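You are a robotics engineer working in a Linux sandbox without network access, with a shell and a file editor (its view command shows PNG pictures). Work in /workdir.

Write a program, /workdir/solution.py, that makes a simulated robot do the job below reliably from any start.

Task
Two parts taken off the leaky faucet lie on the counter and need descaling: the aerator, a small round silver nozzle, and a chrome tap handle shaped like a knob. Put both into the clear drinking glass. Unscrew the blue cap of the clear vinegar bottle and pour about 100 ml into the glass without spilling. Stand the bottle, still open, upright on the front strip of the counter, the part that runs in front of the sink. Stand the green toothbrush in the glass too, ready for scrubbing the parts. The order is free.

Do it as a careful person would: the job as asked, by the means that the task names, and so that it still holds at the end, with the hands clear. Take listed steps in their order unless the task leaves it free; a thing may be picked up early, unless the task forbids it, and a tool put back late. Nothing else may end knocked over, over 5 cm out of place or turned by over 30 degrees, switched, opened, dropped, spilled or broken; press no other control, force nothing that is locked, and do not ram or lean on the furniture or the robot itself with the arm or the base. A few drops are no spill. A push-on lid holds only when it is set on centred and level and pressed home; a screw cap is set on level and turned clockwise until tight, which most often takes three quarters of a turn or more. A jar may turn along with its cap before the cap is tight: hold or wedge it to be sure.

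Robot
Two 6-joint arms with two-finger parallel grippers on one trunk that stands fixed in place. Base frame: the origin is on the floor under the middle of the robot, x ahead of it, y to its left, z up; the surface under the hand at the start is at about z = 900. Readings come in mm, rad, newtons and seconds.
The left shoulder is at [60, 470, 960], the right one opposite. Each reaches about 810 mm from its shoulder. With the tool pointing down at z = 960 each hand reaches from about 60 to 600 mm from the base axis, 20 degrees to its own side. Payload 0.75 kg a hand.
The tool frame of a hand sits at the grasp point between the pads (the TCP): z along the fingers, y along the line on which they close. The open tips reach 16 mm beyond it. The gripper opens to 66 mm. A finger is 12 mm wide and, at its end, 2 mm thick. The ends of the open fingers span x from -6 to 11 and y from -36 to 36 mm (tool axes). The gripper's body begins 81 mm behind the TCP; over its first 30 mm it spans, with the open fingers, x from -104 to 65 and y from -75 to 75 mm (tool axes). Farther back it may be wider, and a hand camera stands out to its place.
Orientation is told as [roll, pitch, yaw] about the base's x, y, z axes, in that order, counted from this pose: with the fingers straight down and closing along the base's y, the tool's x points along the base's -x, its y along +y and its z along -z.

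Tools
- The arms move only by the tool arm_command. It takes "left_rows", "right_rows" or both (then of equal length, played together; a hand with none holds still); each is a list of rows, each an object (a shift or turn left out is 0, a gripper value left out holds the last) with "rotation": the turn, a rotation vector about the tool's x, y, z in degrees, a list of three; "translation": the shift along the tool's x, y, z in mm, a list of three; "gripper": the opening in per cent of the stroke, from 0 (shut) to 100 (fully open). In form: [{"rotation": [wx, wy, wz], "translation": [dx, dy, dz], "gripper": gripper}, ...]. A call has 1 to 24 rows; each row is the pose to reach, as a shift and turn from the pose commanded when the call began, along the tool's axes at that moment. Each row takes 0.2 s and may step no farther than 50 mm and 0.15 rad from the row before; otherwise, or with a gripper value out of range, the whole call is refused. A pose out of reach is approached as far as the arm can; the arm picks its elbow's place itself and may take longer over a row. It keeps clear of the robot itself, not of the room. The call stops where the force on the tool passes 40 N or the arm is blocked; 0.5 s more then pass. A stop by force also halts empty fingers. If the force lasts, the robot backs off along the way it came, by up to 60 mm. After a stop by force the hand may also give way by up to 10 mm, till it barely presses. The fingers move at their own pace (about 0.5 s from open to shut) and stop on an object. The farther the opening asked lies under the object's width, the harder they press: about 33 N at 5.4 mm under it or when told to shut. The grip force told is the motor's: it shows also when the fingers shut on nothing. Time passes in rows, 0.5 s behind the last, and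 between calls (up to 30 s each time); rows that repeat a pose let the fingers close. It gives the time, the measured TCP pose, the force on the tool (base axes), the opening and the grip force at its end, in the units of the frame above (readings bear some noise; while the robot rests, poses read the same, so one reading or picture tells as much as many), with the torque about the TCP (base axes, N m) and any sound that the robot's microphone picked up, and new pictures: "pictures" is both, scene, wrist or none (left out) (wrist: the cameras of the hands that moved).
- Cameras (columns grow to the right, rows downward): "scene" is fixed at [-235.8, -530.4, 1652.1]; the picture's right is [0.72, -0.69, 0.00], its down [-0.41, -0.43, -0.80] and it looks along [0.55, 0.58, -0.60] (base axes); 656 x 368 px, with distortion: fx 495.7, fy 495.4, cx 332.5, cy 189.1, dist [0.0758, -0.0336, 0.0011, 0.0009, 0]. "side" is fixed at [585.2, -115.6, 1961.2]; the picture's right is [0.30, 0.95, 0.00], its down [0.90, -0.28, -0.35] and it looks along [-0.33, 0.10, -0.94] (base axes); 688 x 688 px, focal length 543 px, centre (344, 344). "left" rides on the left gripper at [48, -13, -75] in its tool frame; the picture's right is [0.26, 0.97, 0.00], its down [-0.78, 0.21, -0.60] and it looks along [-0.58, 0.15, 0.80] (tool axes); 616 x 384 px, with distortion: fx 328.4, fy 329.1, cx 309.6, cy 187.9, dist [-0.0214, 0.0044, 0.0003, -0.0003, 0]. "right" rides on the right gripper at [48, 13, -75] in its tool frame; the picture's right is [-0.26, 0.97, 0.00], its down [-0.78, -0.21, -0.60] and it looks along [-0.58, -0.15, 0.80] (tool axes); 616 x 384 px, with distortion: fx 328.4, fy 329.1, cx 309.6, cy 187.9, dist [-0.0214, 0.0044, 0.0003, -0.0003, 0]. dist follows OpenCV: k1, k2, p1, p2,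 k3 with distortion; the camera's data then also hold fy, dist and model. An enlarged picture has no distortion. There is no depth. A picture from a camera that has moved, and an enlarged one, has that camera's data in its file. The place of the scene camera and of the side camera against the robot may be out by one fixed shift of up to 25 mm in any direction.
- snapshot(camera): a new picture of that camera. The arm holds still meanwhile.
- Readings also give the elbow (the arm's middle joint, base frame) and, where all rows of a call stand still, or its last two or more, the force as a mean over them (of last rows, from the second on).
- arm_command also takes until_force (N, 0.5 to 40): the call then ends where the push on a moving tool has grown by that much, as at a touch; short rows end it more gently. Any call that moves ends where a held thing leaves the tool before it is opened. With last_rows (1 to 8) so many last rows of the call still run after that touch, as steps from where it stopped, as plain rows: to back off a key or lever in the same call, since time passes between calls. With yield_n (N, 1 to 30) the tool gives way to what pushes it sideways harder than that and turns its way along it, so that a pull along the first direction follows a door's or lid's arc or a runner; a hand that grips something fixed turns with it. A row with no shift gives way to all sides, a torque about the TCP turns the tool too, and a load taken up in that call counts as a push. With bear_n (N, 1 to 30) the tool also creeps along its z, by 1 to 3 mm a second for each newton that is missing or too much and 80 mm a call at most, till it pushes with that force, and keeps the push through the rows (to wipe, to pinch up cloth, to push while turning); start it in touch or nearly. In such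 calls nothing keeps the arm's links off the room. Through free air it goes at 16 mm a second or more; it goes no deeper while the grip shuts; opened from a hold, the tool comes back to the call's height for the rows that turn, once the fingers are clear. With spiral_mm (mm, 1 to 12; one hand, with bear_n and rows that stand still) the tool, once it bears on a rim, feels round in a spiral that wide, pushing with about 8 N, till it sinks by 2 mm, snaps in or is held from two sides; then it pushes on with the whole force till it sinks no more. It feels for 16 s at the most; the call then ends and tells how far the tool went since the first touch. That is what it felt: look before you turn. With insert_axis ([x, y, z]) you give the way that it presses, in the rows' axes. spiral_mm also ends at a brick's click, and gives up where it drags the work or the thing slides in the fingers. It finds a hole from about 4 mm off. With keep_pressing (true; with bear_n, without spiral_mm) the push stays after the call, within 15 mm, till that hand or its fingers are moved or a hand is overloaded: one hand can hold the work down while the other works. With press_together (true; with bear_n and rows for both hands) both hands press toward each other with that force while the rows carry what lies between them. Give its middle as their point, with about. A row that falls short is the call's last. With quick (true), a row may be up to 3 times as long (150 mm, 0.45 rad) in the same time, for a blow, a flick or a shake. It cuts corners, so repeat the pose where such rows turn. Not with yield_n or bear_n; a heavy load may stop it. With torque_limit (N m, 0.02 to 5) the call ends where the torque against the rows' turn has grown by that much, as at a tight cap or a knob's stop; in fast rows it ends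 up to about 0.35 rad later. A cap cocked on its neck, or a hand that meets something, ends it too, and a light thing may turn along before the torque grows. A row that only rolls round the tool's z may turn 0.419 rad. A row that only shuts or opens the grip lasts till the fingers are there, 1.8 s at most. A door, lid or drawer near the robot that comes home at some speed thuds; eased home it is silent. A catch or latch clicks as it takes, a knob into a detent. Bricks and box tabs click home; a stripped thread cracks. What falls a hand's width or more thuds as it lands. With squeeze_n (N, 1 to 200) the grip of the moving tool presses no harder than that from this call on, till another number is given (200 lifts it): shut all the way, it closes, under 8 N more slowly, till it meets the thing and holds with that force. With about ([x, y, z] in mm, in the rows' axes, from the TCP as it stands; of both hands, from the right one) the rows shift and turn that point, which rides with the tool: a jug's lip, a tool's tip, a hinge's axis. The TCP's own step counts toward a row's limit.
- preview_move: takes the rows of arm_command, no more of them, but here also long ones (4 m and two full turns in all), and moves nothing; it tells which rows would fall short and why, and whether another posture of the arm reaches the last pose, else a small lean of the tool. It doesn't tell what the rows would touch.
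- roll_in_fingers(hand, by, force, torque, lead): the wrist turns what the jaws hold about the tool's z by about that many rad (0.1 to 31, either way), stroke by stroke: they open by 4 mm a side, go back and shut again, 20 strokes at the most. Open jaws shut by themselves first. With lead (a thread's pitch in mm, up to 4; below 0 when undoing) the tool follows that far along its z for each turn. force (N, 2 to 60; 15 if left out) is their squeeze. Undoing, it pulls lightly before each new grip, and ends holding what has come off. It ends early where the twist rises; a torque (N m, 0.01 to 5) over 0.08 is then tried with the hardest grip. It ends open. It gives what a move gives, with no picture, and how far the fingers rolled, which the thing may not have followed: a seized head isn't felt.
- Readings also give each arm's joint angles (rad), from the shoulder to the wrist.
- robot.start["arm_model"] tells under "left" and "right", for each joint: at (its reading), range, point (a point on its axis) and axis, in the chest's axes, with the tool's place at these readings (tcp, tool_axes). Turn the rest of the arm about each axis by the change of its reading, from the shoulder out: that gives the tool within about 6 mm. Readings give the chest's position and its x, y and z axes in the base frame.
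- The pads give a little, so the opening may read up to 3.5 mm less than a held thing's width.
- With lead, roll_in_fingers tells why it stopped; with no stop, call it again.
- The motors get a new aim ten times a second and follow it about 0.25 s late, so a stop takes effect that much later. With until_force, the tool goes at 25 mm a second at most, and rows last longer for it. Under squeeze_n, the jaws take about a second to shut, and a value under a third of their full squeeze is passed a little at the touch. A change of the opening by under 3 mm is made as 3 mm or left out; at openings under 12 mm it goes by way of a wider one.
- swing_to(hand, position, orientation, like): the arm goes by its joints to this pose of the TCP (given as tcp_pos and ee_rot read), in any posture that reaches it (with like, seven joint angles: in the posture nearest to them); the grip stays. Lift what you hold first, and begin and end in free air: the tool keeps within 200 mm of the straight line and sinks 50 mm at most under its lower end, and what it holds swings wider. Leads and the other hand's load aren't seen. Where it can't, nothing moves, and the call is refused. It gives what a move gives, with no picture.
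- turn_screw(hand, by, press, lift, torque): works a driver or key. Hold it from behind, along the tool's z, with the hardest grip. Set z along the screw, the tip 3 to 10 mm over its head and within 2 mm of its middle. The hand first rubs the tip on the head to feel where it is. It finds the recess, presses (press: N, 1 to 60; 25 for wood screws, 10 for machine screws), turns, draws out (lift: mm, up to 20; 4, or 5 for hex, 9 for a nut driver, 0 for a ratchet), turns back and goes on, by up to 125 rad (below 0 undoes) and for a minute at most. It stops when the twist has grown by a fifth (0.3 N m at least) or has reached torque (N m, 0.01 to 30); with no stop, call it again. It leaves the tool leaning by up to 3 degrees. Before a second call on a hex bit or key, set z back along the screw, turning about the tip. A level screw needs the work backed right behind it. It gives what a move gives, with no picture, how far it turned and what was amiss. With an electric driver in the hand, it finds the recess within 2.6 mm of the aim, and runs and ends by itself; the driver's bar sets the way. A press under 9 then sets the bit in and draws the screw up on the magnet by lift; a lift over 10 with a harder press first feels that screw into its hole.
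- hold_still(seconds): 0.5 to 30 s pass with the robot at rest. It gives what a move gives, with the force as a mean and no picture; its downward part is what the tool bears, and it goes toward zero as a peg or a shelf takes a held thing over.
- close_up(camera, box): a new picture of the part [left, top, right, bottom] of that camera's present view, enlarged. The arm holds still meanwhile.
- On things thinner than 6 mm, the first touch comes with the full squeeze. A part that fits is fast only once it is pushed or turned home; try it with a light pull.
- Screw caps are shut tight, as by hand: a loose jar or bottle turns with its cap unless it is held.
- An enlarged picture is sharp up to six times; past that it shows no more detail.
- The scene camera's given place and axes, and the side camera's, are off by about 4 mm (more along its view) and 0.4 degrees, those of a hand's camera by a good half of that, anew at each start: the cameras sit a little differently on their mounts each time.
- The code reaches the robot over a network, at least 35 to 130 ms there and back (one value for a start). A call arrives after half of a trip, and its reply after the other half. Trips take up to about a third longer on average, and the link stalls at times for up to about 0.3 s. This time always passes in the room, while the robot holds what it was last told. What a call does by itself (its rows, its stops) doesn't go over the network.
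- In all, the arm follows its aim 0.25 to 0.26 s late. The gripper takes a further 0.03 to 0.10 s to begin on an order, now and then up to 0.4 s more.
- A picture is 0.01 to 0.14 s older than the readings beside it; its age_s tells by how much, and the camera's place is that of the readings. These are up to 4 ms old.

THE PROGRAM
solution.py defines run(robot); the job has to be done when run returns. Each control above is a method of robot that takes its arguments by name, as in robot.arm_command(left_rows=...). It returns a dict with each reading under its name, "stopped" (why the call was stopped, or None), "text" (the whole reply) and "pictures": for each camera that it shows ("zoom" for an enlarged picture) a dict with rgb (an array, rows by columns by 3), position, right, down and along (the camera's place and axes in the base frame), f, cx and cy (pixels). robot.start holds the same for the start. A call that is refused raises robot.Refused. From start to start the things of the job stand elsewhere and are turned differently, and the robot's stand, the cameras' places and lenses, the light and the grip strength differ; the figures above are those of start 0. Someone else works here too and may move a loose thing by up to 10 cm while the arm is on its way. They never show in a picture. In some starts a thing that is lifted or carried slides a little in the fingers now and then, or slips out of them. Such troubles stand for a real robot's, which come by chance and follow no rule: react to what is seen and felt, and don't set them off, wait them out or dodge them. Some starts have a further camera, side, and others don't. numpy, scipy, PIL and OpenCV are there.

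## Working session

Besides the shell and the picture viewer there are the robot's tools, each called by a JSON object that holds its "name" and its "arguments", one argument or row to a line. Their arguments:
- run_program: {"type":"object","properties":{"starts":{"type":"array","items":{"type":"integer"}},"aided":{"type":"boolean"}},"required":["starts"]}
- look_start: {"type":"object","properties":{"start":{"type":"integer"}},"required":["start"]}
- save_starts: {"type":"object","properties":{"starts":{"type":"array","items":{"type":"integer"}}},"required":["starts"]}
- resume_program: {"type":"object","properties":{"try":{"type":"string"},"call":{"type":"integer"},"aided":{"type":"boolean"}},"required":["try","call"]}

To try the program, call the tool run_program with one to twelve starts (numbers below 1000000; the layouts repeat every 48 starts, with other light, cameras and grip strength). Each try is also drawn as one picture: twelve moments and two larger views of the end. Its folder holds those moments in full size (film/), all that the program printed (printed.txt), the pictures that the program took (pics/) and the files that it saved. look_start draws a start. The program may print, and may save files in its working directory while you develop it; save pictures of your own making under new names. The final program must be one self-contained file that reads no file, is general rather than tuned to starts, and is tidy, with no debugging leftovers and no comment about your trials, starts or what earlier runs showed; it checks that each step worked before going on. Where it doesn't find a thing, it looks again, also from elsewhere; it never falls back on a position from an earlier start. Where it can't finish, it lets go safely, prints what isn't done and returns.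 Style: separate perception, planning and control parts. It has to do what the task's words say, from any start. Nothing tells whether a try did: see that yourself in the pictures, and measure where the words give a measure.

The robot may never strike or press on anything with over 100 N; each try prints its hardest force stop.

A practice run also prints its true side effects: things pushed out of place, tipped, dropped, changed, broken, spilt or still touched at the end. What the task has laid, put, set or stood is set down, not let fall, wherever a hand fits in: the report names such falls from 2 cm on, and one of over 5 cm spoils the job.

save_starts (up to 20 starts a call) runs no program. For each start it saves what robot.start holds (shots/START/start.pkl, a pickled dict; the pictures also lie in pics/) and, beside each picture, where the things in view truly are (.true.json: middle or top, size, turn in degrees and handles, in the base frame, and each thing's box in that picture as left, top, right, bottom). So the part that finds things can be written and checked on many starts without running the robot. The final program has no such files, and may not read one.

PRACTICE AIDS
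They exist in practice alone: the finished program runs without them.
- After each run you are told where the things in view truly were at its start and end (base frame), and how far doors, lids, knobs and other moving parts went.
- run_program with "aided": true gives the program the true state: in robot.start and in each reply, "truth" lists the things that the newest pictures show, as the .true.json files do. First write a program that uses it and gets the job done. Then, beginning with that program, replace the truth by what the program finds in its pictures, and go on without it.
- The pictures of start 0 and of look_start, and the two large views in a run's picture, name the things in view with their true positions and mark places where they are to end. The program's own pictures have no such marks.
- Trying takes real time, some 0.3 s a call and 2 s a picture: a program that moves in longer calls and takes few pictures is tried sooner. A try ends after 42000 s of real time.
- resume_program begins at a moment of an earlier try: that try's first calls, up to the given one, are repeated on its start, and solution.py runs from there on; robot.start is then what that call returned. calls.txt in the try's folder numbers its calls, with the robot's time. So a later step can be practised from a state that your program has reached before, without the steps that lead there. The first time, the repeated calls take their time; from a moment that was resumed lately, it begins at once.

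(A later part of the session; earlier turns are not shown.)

```bash
cd /workdir && cat src/e_arm.py
```

```text
# ======================================================================================
# Control
# ======================================================================================

class Arm:
    """One arm with its gripper and camera. The aim leads the soft joints by their sag and friction."""

    def __init__(self, robot, hand):
        self.robot, self.hand = robot, hand
        self.chain = Chain(robot.start["arm_model"][hand], np.array(robot.start["chest position"]))
        self.side = np.sign(self.chain.shoulder[1])
        self.read(robot.start)
        self.aim = self.goal = self.q
        self.held = None
        self.camera = Camera(self.chain, robot.start["pictures"][hand], self.q)

    def read(self, reply):
        self.q = np.array(reply[self.hand + "_joint angles"])[JOINTS]
        self.width = reply[self.hand + "_grip_width"]
        self.clock = reply["clock"]

    @property
    def pose(self):
        return self.chain.tool(self.q)

    @property
    def miss(self):
        """Where the TCP is, seen from where it was sent."""
        return place(self.pose) - place(self.chain.tool(self.goal))

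    def holds(self, kind):
        return bool(self.held) and self.held.kind == kind

    def give(self, q):
        """Sag and friction band of the joints at q."""
        shoulder, elbow, wrist, tool = self.chain.frames(q)
        pivots = np.array([place(frame) for frame in (shoulder, shoulder, elbow, wrist, wrist, wrist)])
        axes = np.array([UP, shoulder[:3, 1], elbow[:3, 1], wrist[:3, 2], wrist[:3, 1], tool[:3, 2]])
        masses = [((pivots[1] + pivots[2]) / 2, [0, 0.8, 0, 0, 0, 0]), ((pivots[2] + pivots[4]) / 2, [0, 0.8, 0.8, 0, 0, 0]),
                  ((pivots[4] + place(tool)) / 2, [0, 0.9, 0.9, 0.9, 0.9, 0]), (place(tool), 0.38 * self.holds("bottle"))]
        torque = self.chain.signs * sum((np.cross(centre - pivots, -9.81e-3 * UP) * axes).sum(1) * mass for centre, mass in masses)
        sag = np.array([0, 0.114, 0, 0, 0, 0]) + torque * [0, 0.169, 0.11, 0.455, 0.255, 0]
        friction = np.array([0.22, 0.527, 0, 0.25, 0.27, 0.25]) + abs(torque) * [0, 0.088, 0.11, 0, 0, 0]
        return deg(sag), deg(np.maximum(friction, 0.05))

    def lead(self, path):
        """The aims that make the joints follow the path."""
        q, aims = self.q, []
        sag, friction = self.give(q)
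        play = np.clip((self.aim - q + sag) / friction, -1, 1)
        for following in path:
            play = np.clip(play + (following - q) / deg(0.1), -1, 1)
            sag, friction = self.give(following)
            aims.append(following - sag + friction * play)
            q = following
        return aims

    def send(self, aims, opening=None):
        steps, last = [], self.aim
        for aim in aims:
            step = inv(self.chain.as_read(last)) @ self.chain.as_read(aim)
            count = int(max(norm(place(step)) / 44, norm(rotvec(step)) / 0.14)) + 1
            steps += list(np.linspace(last, aim, count + 1)[1:])
            last = aim
        for first in range(0, len(steps), 24):
            batch = np.array(steps[first:first + 24])
            rows = [{"translation": place(pose).tolist(), "rotation": np.degrees(rotvec(pose)).tolist()}
                    for pose in inv(self.chain.as_read(self.aim)) @ self.chain.as_read(batch)]
            if opening is not None:
                rows = [dict(row, gripper=float(np.clip(100 * opening / OPEN, 0, 100))) for row in rows]
            try:
                reply = self.robot.arm_command(**{self.hand + "_rows": rows})
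            except self.robot.Refused as refusal:
                self.goal = self.q
                raise Setback(f"the {self.hand} arm refused: {refusal}") from refusal
            self.finish(reply, batch[-1])

    def finish(self, reply, aim):
        self.read(reply)
        self.aim = aim
        if reply["stopped"]:
            self.aim = self.goal = self.q
            raise Setback(f"the {self.hand} arm stopped: {reply['stopped']}")
        if any("out of reach" in key for key in reply):
            self.aim = self.goal = self.q
            with suppress(self.robot.Refused):
                self.read(self.swing_to(self.aim))
            raise Setback(f"the {self.hand} arm fell short of a pose")

    def follow(self, path, opening=None):
        """Run through the joint path, one row for each of its points."""
        if np.isnan(path).any():
            raise Setback(f"a pose is out of the {self.hand} arm's reach")
        self.goal = path[-1]
        self.send(self.lead(path), opening)

    def swing_to(self, aim):
        pose = self.chain.as_read(aim)
        with warnings.catch_warnings():
            warnings.simplefilter("ignore")
            angles = Rotation.from_matrix((pose @ spin(1, np.pi))[:3, :3]).as_euler("xyz")
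        return self.robot.swing_to(hand=self.hand, position=place(pose).tolist(), orientation=angles.tolist(),
                                   like=np.insert(aim, 2, 0).tolist())

    def swing(self, q):
        """Go to q by the joints, which also works where the wrist passes through straight; in halves if refused."""
        aim = self.lead([q])[0]
        try:
            reply = self.swing_to(aim)
        except self.robot.Refused:
            if abs(q - self.goal).max() < 0.2:
                return self.follow(np.linspace(self.goal, q, 5)[1:])
            self.swing((self.goal + q) / 2)
            return self.swing(q)
        self.goal = q
        self.finish(reply, aim)
        self.wait(0.8)

    def glide(self, pose, step=15.0):
        """Move the tool on a straight line to the pose."""
        self.follow(self.chain.solve(between(self.chain.tool(self.goal), pose, step)))

    def screw(self, pose, roll):
        """Glide to the pose rolled about its z by that angle, the long way round if need be."""
        start = self.chain.tool(self.goal)
        first = azimuth((inv(pose) @ start)[:3, 0])
        shares = np.linspace(0, 1, int(abs(roll - first) / 0.13) + 2)[1:]
        self.follow(self.chain.solve(shift(place(start - pose) * (1 - shares[:, None])) @ pose @ spin(2, first + shares * (roll - first))))

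    def trim(self, tolerance=1.0):
        """Work off what the joints are still short of their goal."""
        for _ in range(3):
            short = self.goal - self.q
            if norm(self.miss) < tolerance and abs(short).max() < deg(0.4):
                return
            sag, friction = self.give(self.goal)
            lead = self.aim - self.q + sag
            lead = np.where(np.sign(short) * lead > 0.8 * friction, lead, 0.8 * np.sign(short) * friction)
            self.send([np.where(abs(short) > deg([0.07, 0.07, 0.07, 0.2, 0.15, 0.2]), self.goal - sag + lead, self.aim)] * 2)

    def sink(self, most, step=3.0):
        """Lower the tool till it stays behind its goal, as on touching; tells whether it did within `most` mm."""
        for _ in range(int(np.ceil(most / step))):
            self.glide(raised(self.chain.tool(self.goal), -step))
            if self.miss[2] > 4:
                return True
        return False

    def land(self, pose):
        """Come down on the counter at the pose."""
        self.glide(raised(pose, 20 if self.held else 7), 8)
        self.trim()
        if self.miss[2] > 5:
            raise Setback(f"something is under the {self.hand} hand")
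        if not self.sink(45):
            raise Setback(f"the {self.hand} hand did not meet the counter")
        self.relax()

    def relax(self):
        """Stay where the arm has got to, resting lightly on what it has met."""
        sag, friction = self.give(self.q)
        self.goal = self.q
        self.send([self.q - sag + 0.4 * friction * np.sign(sag) * [0, 1, 1, 0, 0, 0]] * 2)

    def grip(self, opening):
        self.send([self.aim] * 2, opening)

    def release(self, opening):
        self.held = None
        self.grip(opening)
        self.wait(0.5)

    def has_hold(self):
        low, high = WIDTH[self.held.kind]
        return low < self.width < high

    def check_hold(self):
        if not self.has_hold():
            raise Setback(f"the {self.hand} hand has no hold on the {self.held.kind}")

    def wait(self, seconds):
        self.read(self.robot.hold_still(seconds=seconds))

    def look(self):
        return View(self.camera, self.robot.snapshot(camera=self.hand)["pictures"][self.hand], self.q)

    def zoom(self, point, half):
        """An enlarged picture of what lies within `half` mm of the point."""
        lens, local = self.camera.lens, carry(inv(self.camera.pose(self.q)), point[None])[0]
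        middle, reach = lens.pixels(local), half * lens.focal[0] * norm(local) / local[2] ** 2
        box = np.clip([middle - reach, middle + reach], 0, lens.size)
        if local[2] < 30 or (box[1] - box[0]).min() < 20:
            return self.look()
        return View(self.camera, self.robot.close_up(camera=self.hand, box=box.ravel().tolist())["pictures"]["zoom"], self.q)
```

```bash
cd /workdir && cat src/f_job.py
```

```text
# ======================================================================================
# The job
# ======================================================================================

READY = deg([0, -20, 60, 0, 100, 0])
SURVEY = deg([(45, -20, 70, -40, 90, -120), (85, 10, 60, -60, 80, -150), (55, -10, 50, -10, 50, -160), (55, -5, 40, 30, 75, 120),
              (55, -25, 55, -5, 80, 150), (30, -20, 95, 25, 45, 130), (5, 10, 45, 50, 75, 155), (0, -25, 45, 30, 100, 135)])
ASIDES = deg([(0, 0, 0, 0, 0, 0), (-8, 0, 0, 0, 0, 0), (0, 8, -8, 0, 6, 0)])
OVER_PARTS = 76.0   # mm over the glass's floor
FLOW = 13.0     # ml for each step of the pour
LOOK_SIZE = {"bottle": 45, "glass": 62, "aerator": 36, "knob": 42, "toothbrush": 62}


def need(option, what):
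    if option.pose is None:
        raise Setback(f"there is no room to {what}")
    return option.pose


class Pour:
    """One hand tilts the bottle over the glass while the other one's camera watches the level rise."""

    def __init__(self, scene, arm, watcher, toward, side):
        self.scene, self.arm, self.watcher, self.toward, self.side = scene, arm, watcher, toward, side
        self.tilt = 0.0

    def pose(self, tilt):
        return pouring(self.scene.things["glass"], self.arm.held, self.toward, self.side, tilt)

    def tip(self, tilt, step):
        tilts = np.linspace(self.tilt, tilt, int(np.ceil(abs(tilt - self.tilt) / step - 0.01)) + 1)[1:]
        self.tilt = tilt
        self.arm.follow(self.arm.chain.solve(self.pose(tilts)))

    def look(self):
        """The ml that the glass shows."""
        glass = self.scene.things["glass"]
        poured, distinct = liquid_in(self.watcher.zoom(place(glass) + UP * 62, 72), glass)
        return poured * (distinct > 0.018)

    def dose(self):
        """Pour the dose, in one go if all goes well, and top it up if the calm level is short."""
        self.tip(deg(62), deg(3))
        poured = self.look()
        for _ in range(4):
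            if poured > DOSE - 10:
                break
            self.bout(DOSE - poured)
            reached = self.tilt
            self.tip(reached - deg(4), deg(2))
            self.tip(reached - deg(9), deg(1.25))
            self.arm.wait(3)
            poured = self.look()
            if poured <= DOSE - 10:
                self.tip(reached - deg(4), deg(1.5))
        print(f"The glass holds about {poured:.0f} ml.")

    def bout(self, lacking):
        """Tilt on, at a steady flow once it runs, till the level is about to reach the dose."""
        onset = None
        while self.tilt < deg(98):
            yields = (bottle_keeps(self.tilt) - bottle_keeps(self.tilt + deg(2))) / deg(2)
            self.tip(self.tilt + min(FLOW / yields * (1.4 if onset is None else 1), deg(1.6)), deg(2))
            poured = self.look()
            if onset is None and poured > DOSE - lacking + 3:
                onset = self.tilt
            if onset is not None:
                if poured > DOSE - min(13, lacking / 2) or bottle_keeps(onset) - bottle_keeps(self.tilt) > 1.5 * lacking + 10:
                    return

    def right(self):
        """Tilt back gently, and let the lip drip off over the glass on the way."""
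        if self.arm.holds("bottle"):
            if self.tilt > deg(56):
                self.tip(deg(56), deg(1.5))
                self.arm.wait(1.5)
            self.tip(0.0, deg(3))


class Job:
    """The steps of the job. Each raises Setback where it fails, and can then be begun anew."""

    def __init__(self, robot):
        self.arms = [Arm(robot, hand) for hand in ("left", "right")]
        self.scene = Scene()
        self.asides = itertools.cycle(ASIDES)
        self.vouched = {}   # till when a search vouches for a thing's place, although close looks make nothing of it

    @property
    def planner(self):
        return Planner(self.scene, self.arms)

    # Getting about

    def go(self, arm, q):
        if abs(arm.goal - q).max() > 1e-3:
            for via in self.planner.route(arm, q):
                if arm.holds("bottle"):
                    count = int(max(abs(via - arm.goal).max() / 0.07, norm(place(arm.chain.tool(via) - arm.pose)) / 20)) + 2
                    arm.follow(np.linspace(arm.goal, via, count)[1:])
                else:
                    arm.swing(via)

    def reach(self, arm, pose):
        self.go(arm, arm.chain.solve(pose))

    def park(self, arm):
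        if not arm.held:
            self.go(arm, PARK)

    # Finding things

    def survey(self):
        """Look the counter over from high above, calibrate the arms and find everything."""
        views, aside = [], next(self.asides)
        for arm in self.arms:
            arm.swing(READY)
        for arm in self.arms:
            for q in (*SURVEY + aside, PARK):
                arm.swing(q)
                views.append(arm.look())
        self.scene.learn([arm.camera for arm in self.arms], views)
        for kind in THINGS:
            with suppress(Setback):
                self.locate(kind)

    def look_over(self):
        """Pictures of the whole counter from the hands that are free, from other places each time."""
        views, aside = [], next(self.asides)
        for arm in self.arms:
            if not arm.held:
                self.park(self.planner.other(arm))
                for q in (*SURVEY + aside, PARK):
                    with suppress(NoPath):
                        if self.planner.room(arm).clearance(q) > 2 * MARGIN:
                            self.go(arm, q)
                            views.append(arm.look())
        return views

    def search(self, kind):
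        """Find a thing that is not where it was."""
        views, before = [], self.scene.things.get(kind)
        for _ in ASIDES:
            views += self.look_over()
            if self.scene.find(kind, views):
                if before is not None and norm(place(self.scene.things[kind] - before)) < 6:
                    self.vouched[kind] = max(arm.clock for arm in self.arms) + 75
                return
        raise Lost(f"the {kind} is nowhere to be seen")

    def locate(self, kind):
        if kind not in self.scene.things:
            self.search(kind)

    def sight(self, arm, kind):
        """Take a close look at the thing; gives how it has moved from where it was believed, or None if it is gone."""
        before = self.scene.things[kind]
        arm.trim()
        if self.scene.refine(kind, arm.zoom(self.scene.landmark(kind), LOOK_SIZE[kind])):
            return self.scene.things[kind] @ inv(before)
        return np.eye(4) if arm.clock < self.vouched.get(kind, 0) else None

    # Picking and placing

    def home_in(self, arm, kind, way):
        """Go along the way but for its last pose, correcting it by looks at the thing; gives the way, or None if it moved."""
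        self.reach(arm, way[0])
        for index in range(len(way) - 1):
            if index:
                arm.glide(way[index], 12)
            if index < 2:
                moved = self.sight(arm, kind)
                if moved is None or norm(place(moved @ way[-1] - way[-1])) > 12:
                    arm.glide(way[0])
                    if moved is None:
                        self.search(kind)
                    return None
                way = moved @ way
        return way

    def take(self, kind):
        """Pick the thing up, unless it turns out to have moved."""
        self.locate(kind)
        free = [arm for arm in self.arms if not arm.held]
        arm, grasp, held = need(self.planner.grasp(free, kind, self.scene.things[kind]), f"take the {kind}")
        self.park(self.planner.other(arm))
        arm.grip(GAPE[kind])
        way = self.home_in(arm, kind, approach(held, grasp))
        if way is None:
            return
        arm.trim()
        if kind in ("aerator", "toothbrush"):
            arm.land(way[-1])
        else:
            arm.glide(way[-1], 6)
        arm.grip(0)
        arm.held = held
        arm.check_hold()
        del self.scene.things[kind]
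        for stage in lifting(arm.chain, kind, arm.chain.tool(arm.goal)):
            arm.glide(stage, 8)
        arm.check_hold()

    def put(self, arm, pose):
        kind, held = arm.held.kind, arm.held
        self.reach(arm, raised(pose, LIFT[kind]))
        arm.check_hold()
        arm.land(pose)
        pose = shift(place(arm.pose) - place(pose)) @ pose
        thing = pose @ held.pose
        self.scene.things[kind] = standing(place(thing), azimuth(thing[:3, 0]))
        arm.release(GAPE[kind])
        for stage in departure(held, pose)[1:]:
            arm.glide(stage, 8)
        if kind == "bottle" and self.sight(arm, kind) is None:
            self.search(kind)

    def hand_over(self, giver, pose):
        """Pass the toothbrush from hand to hand."""
        taker = self.planner.other(giver)
        self.reach(giver, pose)
        taker.grip(50)
        self.reach(taker, approach(RECEIVED, receiving(taker, giver.pose @ giver.held.pose))[0])
        self.sight_brush(giver, taker)
        for stage in approach(RECEIVED, receiving(taker, giver.pose @ giver.held.pose))[2:]:
            taker.glide(stage, 8)
        taker.trim()
        taker.grip(0)
        taker.held = RECEIVED
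        taker.check_hold()
        giver.release(GAPE["toothbrush"])
        giver.glide(departure(RECEIVED, pose)[1], 8)
        taker.check_hold()

    @staticmethod
    def sight_brush(holder, watcher):
        """Correct how the toothbrush sits in the holder's hand, by the other hand's camera; gives how far its tail was off."""
        holder.trim()
        before = holder.held.pose
        held, fit = fit_brush(watcher.zoom(place(holder.pose @ before), 85), holder.pose, before)
        if fit < 0.4:
            raise Setback("the toothbrush is not to be seen in the hand")
        holder.held = Held("toothbrush", held)
        return norm(carry(held, TAIL) - carry(before, TAIL))

    def fetch(self, kind):
        """The arm that holds the thing such that it can use it; the thing is passed on if need be."""
        self.locate("glass")
        for _ in range(7):
            arm = next((arm for arm in self.arms if arm.holds(kind)), None)
            if arm is None:
                self.take(kind)
                continue
            direct = self.planner.use(arm, arm.held)
            passed = self.planner.pass_on(arm, arm.held) if direct.merit < -15 else NO_OPTION
            if passed.merit > direct.merit:
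                self.park(self.planner.other(arm))
                (self.hand_over if kind == "toothbrush" else self.put)(arm, passed.pose)
            elif direct.pose is None:
                self.leave(kind)
            else:
                return arm
        raise Setback(f"the {kind} could not be taken")

    def watch(self, arm, way, height):
        """Take the arm to the start of its way and the other hand's camera to the glass; tells whether the glass is there."""
        watcher, glass = self.planner.other(arm), self.scene.things["glass"]
        self.park(watcher)
        watcher.grip(OPEN)
        self.reach(arm, way[0])
        self.go(watcher, self.planner.viewpoint(watcher, height, arm.chain.solve(way)))
        moved = self.sight(watcher, "glass")
        if moved is None:
            self.search("glass")
        return moved is not None and norm(place(moved @ glass - glass)) < 12

    def bring(self, kind, height):
        """Hold the thing over the glass, with the other hand watching; gives the arm and its way into the glass."""
        for _ in range(4):
            arm = self.fetch(kind)
            glass, way = self.scene.things["glass"], insertion(arm.held, self.planner.use(arm, arm.held).pose)
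            if self.watch(arm, np.array([way[0], *between(*way, 45)]), height):
                arm.check_hold()
                return arm, self.scene.things["glass"] @ inv(glass) @ way
        raise Setback("the glass does not stay in its place")

    # The steps

    def uncap(self):
        holder = self.fetch("bottle")
        turner = self.planner.other(holder)
        self.park(turner)
        self.reach(holder, need(self.planner.station(holder, holder.held), "open the bottle"))
        holder.trim()
        turner.grip(GAPE["cap"])
        self.reach(turner, self.planner.cap_grasp(turner, holder.pose @ holder.held.pose) @ shift(-UP * 55))
        for back in (25, 0):
            turner.trim()
            self.sight_held(holder, turner, BLUE_TOP)
            grasp = self.planner.cap_grasp(turner, holder.pose @ holder.held.pose)
            turner.glide(grasp @ shift(-UP * 25), 10)
        for stroke in range(4):
            turner.screw(grasp @ shift(-UP * (25 if stroke == 0 else 0)), 2.4)
            turner.glide(grasp @ spin(2, 2.4), 6)
            turner.trim()
            turner.grip(0)
            turner.held = Held("cap", shift(UP * 18) @ spin(1, np.pi))
            turner.check_hold()
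            turner.screw(grasp @ shift(-UP * 2.5), -2.6)
            if self.comes_off(holder, turner):
                self.scene.capped = False
                turner.glide(turner.chain.tool(turner.goal) @ shift(-UP * 35), 8)
                turner.check_hold()
                return
            turner.glide(grasp @ shift(-UP * 2.5) @ spin(2, -2.6), 5)
            turner.release(GAPE["cap"])
        raise Setback("the cap does not come off")

    @staticmethod
    def comes_off(holder, turner):
        """Pull lightly at the cap, and tell whether it leaves the bottle."""
        holder.wait(0.5)
        before = norm(place(turner.pose - holder.pose))
        turner.glide(turner.chain.tool(turner.goal) @ shift(-UP * 14), 4)
        holder.wait(0.5)
        return norm(place(turner.pose - holder.pose)) - before > 8

    @staticmethod
    def sight_held(holder, watcher, blue):
        """Correct where the bottle's top is in the holder's hand, by the other hand's camera."""
        bottle = holder.pose @ holder.held.pose
        points = carry(bottle, blue)
        moved, share = fit_blue(watcher.zoom(points.mean(0), 45), points)
        if share < 0.35:
            raise Setback("the bottle's top is not to be seen")
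        holder.held = Held("bottle", inv(holder.pose) @ shift(moved) @ bottle)

    def leave(self, kind):
        """Set the thing down for good, if a hand holds it."""
        for arm in self.arms:
            if arm.holds(kind):
                self.park(self.planner.other(arm))
                self.put(arm, need(self.planner.rest(arm, arm.held), f"set the {kind} down"))

    def line_up(self):
        """Bring the open bottle over the glass, with the other hand's camera watching both."""
        for _ in range(4):
            arm = self.fetch("bottle")
            pour = Pour(self.scene, arm, self.planner.other(arm), *self.planner.pour(arm, arm.held).pose)
            if self.watch(arm, pour.pose(POUR_TILTS), 105):
                return pour
        raise Setback("the glass does not stay in its place")

    def pour(self):
        if self.scene.capped:
            raise Setback("the bottle is still shut")
        pour = self.line_up()
        try:
            pour.tip(deg(56), deg(3))
            self.sight_held(pour.arm, pour.watcher, BLUE_COLLAR)
            moved = self.sight(pour.watcher, "glass")
            if moved is None:
                raise Setback("the glass is gone from under the bottle")
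            pour.dose()
        finally:
            pour.right()

    def drop(self, kind):
        """Reach into the glass with the part, as deep as the fingers go, and let go of it."""
        arm, (above, inside) = self.bring(kind, 105)
        watcher, glass = self.planner.other(arm), self.scene.things["glass"]
        arm.glide(above)
        arm.trim()
        before = watcher.zoom(place(glass) + UP * 50, 70)
        arm.glide(inside, 6)
        arm.check_hold()
        if norm(arm.miss) > 8:
            raise Setback(f"the {kind} does not go into the glass")
        arm.release(arm.width + 9)
        arm.glide(above, 8)
        arm.wait(2)
        view = watcher.zoom(place(glass) + UP * 50, 70)
        if area_in(view, changes(view, before), glass, 50) < 25:
            raise Setback(f"the {kind} is not to be seen in the glass")

    def offer_brush(self):
        """Hold the toothbrush upright over the glass, and see how it sits in the hand; gives the arm."""
        for _ in range(4):
            arm = self.bring("toothbrush", 135)[0]
            if self.sight_brush(arm, self.planner.other(arm)) < 15:
                return arm
        raise Setback("the toothbrush cannot be lined up with the glass")

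    @staticmethod
    def probe(arm, pose):
        """Lower the toothbrush toward the pose till it meets something; gives how far its tail is then over the glass's floor."""
        arm.glide(raised(pose, OVER_PARTS), 6)
        arm.trim()
        arm.sink(OVER_PARTS + 16, 4)
        return carry(arm.pose @ arm.held.pose, TAIL)[0, 2] - GLASS_FLOOR

    def stand_brush(self):
        """Feel along the glass's wall for a gap beside the parts, and let go of the toothbrush there."""
        arm = self.offer_brush()
        watcher, glass = self.planner.other(arm), self.scene.things["glass"]
        tail = carry(arm.pose @ arm.held.pose, TAIL)[0]
        middle = shift(place(glass) + UP * (GLASS_FLOOR - COUNTER) - tail) @ arm.pose
        arm.glide(raised(middle, 115), 8)
        arm.trim()
        arm.glide(raised(middle, OVER_PARTS), 6)
        gaps = []
        for angle in deg([0, 180, 90, 270, 45, 225, 135, 315]):
            pose = shift(heading(facing(middle) + angle) * (24.5 - 2.5 * abs(np.sin(angle)))) @ middle
            gaps.append((self.probe(arm, pose), pose))
            if gaps[-1][0] < 17:
                break
            arm.glide(raised(pose, OVER_PARTS), 6)
        else:
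            if self.probe(arm, min(gaps, key=lambda gap: gap[0])[1]) > 32:
                raise Setback("the toothbrush finds no gap beside the parts")
        arm.relax()
        arm.release(arm.width + 12)
        arm.release(GAPE["toothbrush"])
        arm.glide(arm.chain.tool(arm.goal) @ shift(-UP * 55), 5)
        arm.wait(2)
        view = watcher.zoom(place(glass) + UP * 75, 90)
        if area_in(view, view.tint(1) > 0.1, glass, 110) < 80:
            raise Setback("the toothbrush is not to be seen in the glass")

    # Setbacks

    def recover(self):
        """Open hands that have no proper hold, and draw the arms back from whatever they are near."""
        for arm in self.arms:
            with suppress(Setback):
                arm.wait(1)
                if arm.held and (not arm.has_hold() or arm.holds("cap") and self.scene.capped):
                    arm.release(max(arm.width + 9, WIDTH[arm.held.kind][1]))
                elif not arm.held and arm.width < 20:
                    arm.release(GAPE["toothbrush"])
                for _ in range(6):
                    if self.planner.room(arm).clearance(arm.goal) > MARGIN:
                        break
                    pose = arm.chain.tool(arm.goal)
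                    arm.glide(raised(pose, 25) if arm.held else pose @ shift(-UP * 25), 8)

    def attempt(self, step, *things):
        """Do the step, beginning it anew after a setback; tells whether it got done."""
        for _ in range(4):
            try:
                step(*things)
                return True
            except Setback as setback:
                print(f"Setback: {setback}.")
                self.recover()
                if isinstance(setback, Lost):
                    break
        return False

    def let_down(self, arm):
        """Lower what the hand holds onto whatever lies under it, and let go."""
        if arm.held:
            kind = arm.held.kind
            if not arm.sink(place(arm.pose)[2] - COUNTER, 6):
                raise Setback(f"there is nothing under the {kind}")
            arm.relax()
            arm.release(GAPE[kind])

    def clear_hands(self):
        """Set down what the hands hold; tells whether they are then empty."""
        for arm in self.arms:
            if arm.held and not self.attempt(self.leave, arm.held.kind):
                self.attempt(self.let_down, arm)
        return not any(arm.held for arm in self.arms)

    def withdraw(self):
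        for arm in self.arms:
            self.park(arm)


def run(robot):
    job, undone = Job(robot), []
    if not job.attempt(job.survey):
        print("Nothing is done: the things on the counter were not found.")
        return
    able = True
    for task, *step in (("unscrewing the cap", job.uncap), ("setting the cap down", job.leave, "cap"),
                        ("pouring the vinegar", job.pour), ("standing the bottle in front of the sink", job.leave, "bottle"),
                        ("putting the aerator into the glass", job.drop, "aerator"),
                        ("putting the tap handle into the glass", job.drop, "knob"),
                        ("standing the toothbrush in the glass", job.stand_brush)):
        if not (able and job.attempt(*step)):
            undone.append(task)
            able = able and job.clear_hands()
    job.attempt(job.withdraw)
    print("Not done: " + "; ".join(undone) + "." if undone else "The job is done.")
```

```bash
cd /workdir && cat devrun.py tracer.py spy.py lg pics.py ed.py sv.py; ls runs | tail -30
```

```text
import sys; sys.path.insert(0,'/workdir')
from spy import *; import importlib.util
def instrument(*a):
    ns={}; exec(open('/workdir/tracer.py').read(),ns); return ns['instrument'](*a)
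def go(robot,old=None,upto=0,extra=''):
    r=Spy(robot,load(old) if old else None,upto); ns=module(extra=open('/workdir/'+extra).read() if extra else ''); out=open('log.txt','w'); instrument(ns,out,r)
    said=[]; ns['print']=lambda t:(said.append(t),ns['say']('PRINT',t))
    try: ns['run'](r)
    except End: pass
    except Exception: traceback.print_exc(file=out); print(traceback.format_exc()[-600:])
    finally: r.save(); print(' | '.join([t.replace('Setback: ','')[:70] for t in said[:-1]][:4]+[str(len(said))]+said[-1:]))
    return ns
"""dev: wraps the program's methods so that they log"""
import functools,time,numpy as np
def instrument(ns,out,spy=None):
    depth=[0]
    def say(*a): print(' '*depth[0]+' '.join(map(str,a)),file=out,flush=True)
    ns['say']=say
    def short(x):
        if isinstance(x,np.ndarray):
            if x.shape==(4,4): return 'P%s'%x[:3,3].round(0).astype(int).tolist()
            if x.shape==(6,): return 'q%s'%np.degrees(x).round().astype(int).tolist()
            if x.size<=4: return str(x.round(2).tolist())
            return 'arr'
        if isinstance(x,(float,np.floating)): return '%.3g'%x
        if hasattr(x,'hand') and isinstance(x.hand,str): return x.hand[0].upper()
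        if isinstance(x,(tuple,list)): return '('+' '.join(map(short,x[:4]))+')'
        if isinstance(x,(str,int,bool,np.bool_)) or x is None: return str(x)
        return ''
    def wrap(f,name,enter,after=None):
        @functools.wraps(f)
        def g(*a,**k):
            head=name+' '+' '.join(filter(None,map(short,a)))
            if enter: say('#%d'%(spy.calls if spy else 0),head)
            depth[0]+=1
            try: r=f(*a,**k)
            except Exception as e:
                depth[0]-=1; say('!!',name,type(e).__name__,e); raise
            depth[0]-=1
            if not enter: say('#%d'%(spy.calls if spy else 0),head,'->',short(r) if r is not None else '',after(*a) if after else '')
            return r
        return g
    def patch(cls,names,enter,after=None):
        for n in names.split():
            if n not in ns[cls].__dict__: continue
            raw=ns[cls].__dict__[n]; st=isinstance(raw,staticmethod)
            g=wrap(raw.__func__ if st else raw,n,enter,after); setattr(ns[cls],n,staticmethod(g) if st else g)
    patch('Job','survey look_over search take put hand_over bring uncap leave pour drop stand_brush recover bout line_up offer_brush clear_hands withdraw',True)
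    patch('Job','comes_off probe watch',False)
    patch('Arm','follow swing trim grip sink',False,lambda a,*r:'t=%.0f miss %s w=%.1f'%(a.clock,a.miss.round(1).tolist(),a.width))
    patch('Scene','find refine',False,lambda s,k,*r:short(s.things.get(k))+(' yaw %.0f'%np.degrees(ns['azimuth'](s.things[k][:3,0])) if k in s.things else ''))
    patch('Pour','dose bout right',True)
    patch('Pour','look',False,lambda p:'tilt %.1f true %.1f t=%.1f'%(np.degrees(p.tilt),np.degrees(np.arccos((p.arm.pose@p.arm.held.pose)[2,2])),p.arm.clock))
    for n in('fit_blue','find_ring','liquid_in','fit_brush','area_in'): ns[n]=wrap(ns[n],n,False)
"""dev: logs every call of a run, and replays logged calls"""
import pickle,time,builtins,traceback,glob,os,numpy as np
np.set_printoptions(precision=1,suppress=True,linewidth=170)
def source(parts='*'):
    return ''.join(open(f).read() for f in sorted(glob.glob('/workdir/src/%s_*.py'%parts)))
def module(parts='*',extra=''):
    ns={'__name__':'sol'}; path='/tmp/sol_%d.py'%os.getpid(); open(path,'w').write(source(parts)+extra); exec(compile(open(path).read(),path,'exec'),ns); return ns
class End(BaseException): pass
class Spy:
    def __init__(s,robot,old=None,upto=0):
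        s.robot=robot; s.old=old; s.upto=upto; s.start=old[0]['reply'] if old else robot.start; s.log=[dict(name='start',args={},reply=s.start)]
        s.Refused=robot.Refused if robot else type('Refused',(Exception,),{}); s.calls=0
    def __getattr__(s,name):
        def call(**k):
            n=len(s.log)
            if s.old and s.calls<s.upto:
                if n>=len(s.old): raise End()
                e=s.old[n]
                if e['name']!=name: print('replay differs at',n,e['name'],name); raise End()
                r=e['reply']
            elif s.robot is None: raise End()
            else:
                try: r=getattr(s.robot,name)(**k)
                except s.Refused as err: r=str(err)
            s.log.append(dict(name=name,args=k,reply=r)); s.calls+=1
            if isinstance(r,str): raise s.Refused(r)
            return r
        return call
    def save(s): pickle.dump(s.log,open('log.pkl','wb'))
def load(run): return pickle.load(open(f'/workdir/runs/{run}/log.pkl','rb'))
#!/bin/bash
# lg RUN [from-pattern] [to-pattern] : compact log
f=$(ls -d /workdir/runs/$1* | head -1)/log.txt
sed -n "/${2:-survey}/,/${3:-NOEND}/p" $f | grep -v "#[0-9]* \(swing\|trim\|follow\|grip\|sink\|look_over\|bring\|line_up\|dose\|right\)" | python3 -c "
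import sys,re
o=[];p=[];last='';ring=''
for l in sys.stdin:
    l=l.rstrip()
    m=re.search(r'liquid_in .*-> \((\S+) (\S+)\)',l)
    if m: last='%.0f/%.0f'%(float(m[1]),1000*float(m[2])); continue
    m=re.search(r'find_ring .* (\S+)\)',l)
    if m: ring=' ring '+m[1]; continue
    m=re.search(r'look .*tilt (\S+)',l)
    if m: p.append(m[1]+':'+last); continue
    if p: print('   ',' '.join(p[-12:])); p=[]
    print(l.replace(' yaw 0','').replace('(   ) ','').replace(' arr','')[:130]+ring); ring=''
if p: print('   ',' '.join(p[-12:]))"
"""pics.py RUN cols H call call ... : sheet of the pictures taken at those calls (log numbering)"""
import sys; from spy import *; from sheet import *
run=sorted(glob.glob('/workdir/runs/'+sys.argv[1]+'*'))[0].split('/')[-1]; L=load(run)
have=[i for i,e in enumerate(L) if e['name'] in('snapshot','close_up') and not isinstance(e['reply'],str)]
ns=[]
for a in sys.argv[4:]:
    if ':' in a: lo,hi,*st=a.split(':'); ns+=[i for i in have if int(lo)<=i<=int(hi or 1e9)][::int(st[0]) if st else 1]
    else: ns.append(min(have,key=lambda i:abs(i-int(a))))
sheet([text(list(L[n]['reply']['pictures'].values())[0]['rgb'],n,26,s=.9) for n in ns],int(sys.argv[2]),H=int(sys.argv[3]))
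def edit(p,*pairs):
    s=open(p).read()
    for a,b in pairs:
        assert s.count(a)==1,(p,a,s.count(a)); s=s.replace(a,b)
    open(p,'w').write(s)
def swap(p,a,b,new):
    s=open(p).read(); assert s.count(a)==1,(a,s.count(a)); i=s.index(a); j=s.index(b,i) if b else len(s); open(p,'w').write(s[:i]+new+s[j:])
from spy import *; from sheet import *
import types
globals().update({k:v for k,v in module().items() if not k.startswith('__')})
LAY=pickle.load(open('/workdir/layouts.pkl','rb'))
STARTS=[7,23,32,35,41,53]; RUN="023"
NAMES={'cap':'vinegar bottle','bottle':'vinegar bottle','glass':'glass','aerator':'aerator','knob':'cold tap handle','toothbrush':'toothbrush'}
def truth(s,n): return np.array(LAY[s%48][NAMES[n]]['centre'])
def views(run):
    L=load(run); r=types.SimpleNamespace(start=L[0]['reply']); arms={h:Arm(r,h) for h in('left','right')}; V=[]
    for e in L[1:]:
        if isinstance(e['reply'],str): continue
        if 'clock' in e['reply'] and 'left_joint angles' in e['reply'] and e['name'] not in('snapshot','close_up'):
            for a in arms.values(): a.read(e['reply'])
        if e['name'] in('snapshot','close_up') and e['args']['camera'] in arms:
            a=arms[e['args']['camera']]; V.append(View(a.camera,list(e['reply']['pictures'].values())[0],a.q)); V[-1].hand=a.hand; V[-1].clock=e['reply'].get('clock',a.clock); V[-1].width=a.width
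    return arms,V
def calibrated(run):
    import os
    arms,V=views(run); cams=[a.camera for a in arms.values()]
    for c in cams:
        px=np.concatenate([v.rgb[::4,::4].reshape(-1,3) for v in V if v.camera is c]); g=px.sum(1); c.white=np.median(px[g>=np.percentile(g,75)],0)
    f=f'/workdir/runs/{run}/cal.pkl'
    if not os.path.exists(f):
        tips=[fingertips([v for v in V if v.camera is c]) for c in cams]; S={k:sightings(V,k) for k in('bottle','glass','toothbrush')}
        for tol in(45,8): calibrate(cams,tips,[(*agree(S[k],LEVEL[k],tol),.3) for k in S])
        pickle.dump([(c.chain.error,c.skew) for c in cams],open(f,'wb'))
    for c,e in zip(cams,pickle.load(open(f,'rb'))): c.chain.error,c.skew=e
    return arms,V
def learned(run):
    """arms, views (with .call), scene after the survey"""
    import os
    arms,V=views(run); f=f'/workdir/runs/{run}/learn.pkl'; cams=[a.camera for a in arms.values()]; sc=Scene()
    calls=[i for i,e in enumerate(load(run)) if e['name'] in('snapshot','close_up') and not isinstance(e['reply'],str) and e['args']['camera'] in arms]
    for v,c in zip(V,calls): v.call=c
    if not os.path.exists(f):
        sc.learn(cams,V[:18]); pickle.dump(([(c.chain.error,c.skew,c.white) for c in cams],sc.__dict__),open(f,'wb'))
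    cal,sc.__dict__=pickle.load(open(f,'rb'))
    for c,e in zip(cams,cal): c.chain.error,c.skew,c.white=e
    return arms,{v.call:v for v in V},sc
023_start53
023_start7
024_start0
025_start0
026_start0
027_start0
028_start0
028_start1
028_start5
029_start19
029_start2
029_start23
029_start3
029_start41
029_start5
030_start5
031_start18
031_start40
031_start41
031_start9
032_start10
032_start12
032_start13
032_start15
032_start6
032_start62
032_start66
032_start67
032_start71
032_start8
```

```bash
cd /workdir && ./lg 032_start66 survey "drop aerator" | cut -c1-170
```

```text
#0 survey
 #58 find bottle -> True P[540, 54, 900]
 #58 find glass -> True P[644, -102, 900]
 #58 find toothbrush -> True P[474, 271, 900] yaw 63
 #58 find aerator -> True P[627, -374, 900]
 #58 find knob -> True P[498, -131, 900] yaw -20
#58 uncap
 #58 take bottle
   #65 fit_blue -> ([-0.88, -1.85, 1.42] 0.711)
  #65 refine bottle -> True P[539, 52, 900]
   #69 fit_blue -> ([-0.08, -0.18, 1.9] 0.733)
  #69 refine bottle -> True P[539, 52, 900]
 #77 put L P[474, -11, 1020]
   #100 fit_blue -> ([-0.03, -1.7, 1.19] 0.7)
  #100 refine bottle -> True P[464, -1, 900]
 #100 take bottle
   #109 fit_blue -> ([3.44, 3.46, 2.32] 0.711)
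  #109 refine bottle -> True P[468, 2, 900]
   #114 fit_blue -> ([-0.26, -0.64, 2.13] 0.711)
  #114 refine bottle -> True P[468, 2, 900]
 #133 fit_blue -> ([3.64, -15.57, -14.78] 0.511)
 #136 fit_blue -> ([0.1, 1.14, 4.35] 0.444)
 #147 comes_off R L -> True
#148 leave cap
 #148 put L P[504, 422, 918]
#166 pour
   #178 refine glass -> True P[641, -100, 900] ring 0.772
  #178 watch R 105 -> True
 #180 fit_blue -> ([10.53, 6.92, 3.11] 0.689)
 #184 refine glass -> True P[648, -112, 900] ring 0.335
    62.0:8/6
  #186 bout 100
    87.4:57/14 88.2:1/9 89.0:62/8 89.8:83/6 90.7:55/8 91.6:93/8 92.7:96/12 93.8:86/9 95.3:93/9 96.9:93/12 98.5:93/17 89.5:93/6
  #255 bout 100
    96.1:88/9 97.7:102/10 99.3:93/10 90.3:138/5
  #266 bout 100
    96.9:86/8 98.5:98/11 89.5:67/16
  #275 bout 100
    96.1:67/15 97.7:98/15 99.3:96/24 90.3:60/11
  PRINT The glass holds about 0 ml.
#290 leave bottle
 #292 put R P[540, -289, 1028]
   #316 fit_blue -> ([-12.46, 1.78, -1.37] 0.533)
  #316 refine bottle -> True P[517, -296, 900]
#316 drop aerator
```

```bash
cd /workdir && ./lg 032_start67 survey "drop aerator" | cut -c1-170 | head -90
```

```text
#0 survey
 #58 find bottle -> True P[524, 181, 900]
 #58 find glass -> True P[520, -189, 900]
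 #58 find toothbrush -> True P[565, 292, 900] yaw 66
 #58 find aerator -> True P[550, -109, 900]
 #58 find knob -> True P[536, -286, 900] yaw -105
#58 uncap
 #58 take bottle
   #65 fit_blue -> ([-0.12, -2.89, 2.88] 0.7)
  #65 refine bottle -> True P[524, 178, 900]
   #70 fit_blue -> ([-0.43, 0.48, 3.08] 0.722)
  #70 refine bottle -> True P[524, 179, 900]
 #78 put L P[474, -11, 1020]
   #101 fit_blue -> ([-0.14, -1.6, 2.28] 0.7)
  #101 refine bottle -> True P[464, -2, 900]
 #101 take bottle
   #109 fit_blue -> ([0.54, 2.71, 1.07] 0.711)
  #109 refine bottle -> True P[465, 1, 900]
   #114 fit_blue -> ([-0.2, -0.5, 0.81] 0.722)
  #114 refine bottle -> True P[465, 1, 900]
 #134 fit_blue -> ([9.45, -14.18, -9.95] 0.456)
 #139 fit_blue -> ([-9.84, 13.11, 18.54] 0.733)
 #151 comes_off R L -> True
#152 leave cap
 #152 put L P[454, 622, 918]
#169 pour
   #188 refine glass -> True P[517, -188, 900] ring 0.637
  #188 watch R 105 -> True
 #190 fit_blue -> ([-131.92, -436.27, -145.84] 0.589)
 #194 refine glass -> True P[517, -188, 900] ring 0.569
  !! follow Setback a pose is out of the right arm's reach
 !! dose Setback a pose is out of the right arm's reach
  !! follow Setback a pose is out of the right arm's reach
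 !! right Setback a pose is out of the right arm's reach
!! pour Setback a pose is out of the right arm's reach
PRINT Setback: a pose is out of the right arm's reach.
#194 recover
#202 pour
  #202 leave bottle
  !! leave Setback there is no room to set the bottle down
 !! line_up Setback there is no room to set the bottle down
!! pour Setback there is no room to set the bottle down
PRINT Setback: there is no room to set the bottle down.
#204 recover
#206 pour
  #206 leave bottle
  !! leave Setback there is no room to set the bottle down
 !! line_up Setback there is no room to set the bottle down
!! pour Setback there is no room to set the bottle down
PRINT Setback: there is no room to set the bottle down.
#206 recover
#208 pour
  #208 leave bottle
  !! leave Setback there is no room to set the bottle down
 !! line_up Setback there is no room to set the bottle down
!! pour Setback there is no room to set the bottle down
PRINT Setback: there is no room to set the bottle down.
#208 recover
#210 clear_hands
 #210 leave bottle
 !! leave Setback there is no room to set the bottle down
 PRINT Setback: there is no room to set the bottle down.
 #210 recover
 #212 leave bottle
 !! leave Setback there is no room to set the bottle down
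 PRINT Setback: there is no room to set the bottle down.
 #212 recover
 #214 leave bottle
 !! leave Setback there is no room to set the bottle down
 PRINT Setback: there is no room to set the bottle down.
 #214 recover
 #216 leave bottle
 !! leave Setback there is no room to set the bottle down
 PRINT Setback: there is no room to set the bottle down.
 #216 recover
#254 leave bottle
#254 drop aerator
```

```bash
cd /workdir && export OMP_NUM_THREADS=1 OPENBLAS_NUM_THREADS=1 && python pics.py 032_start67 4 380 109 114 134 139 188 190 194 && cp v/a.png v/b.png && python pics.py 032_start66 4 380 109 114 133 136 178 180 184 186
```

```text
(no output)
```

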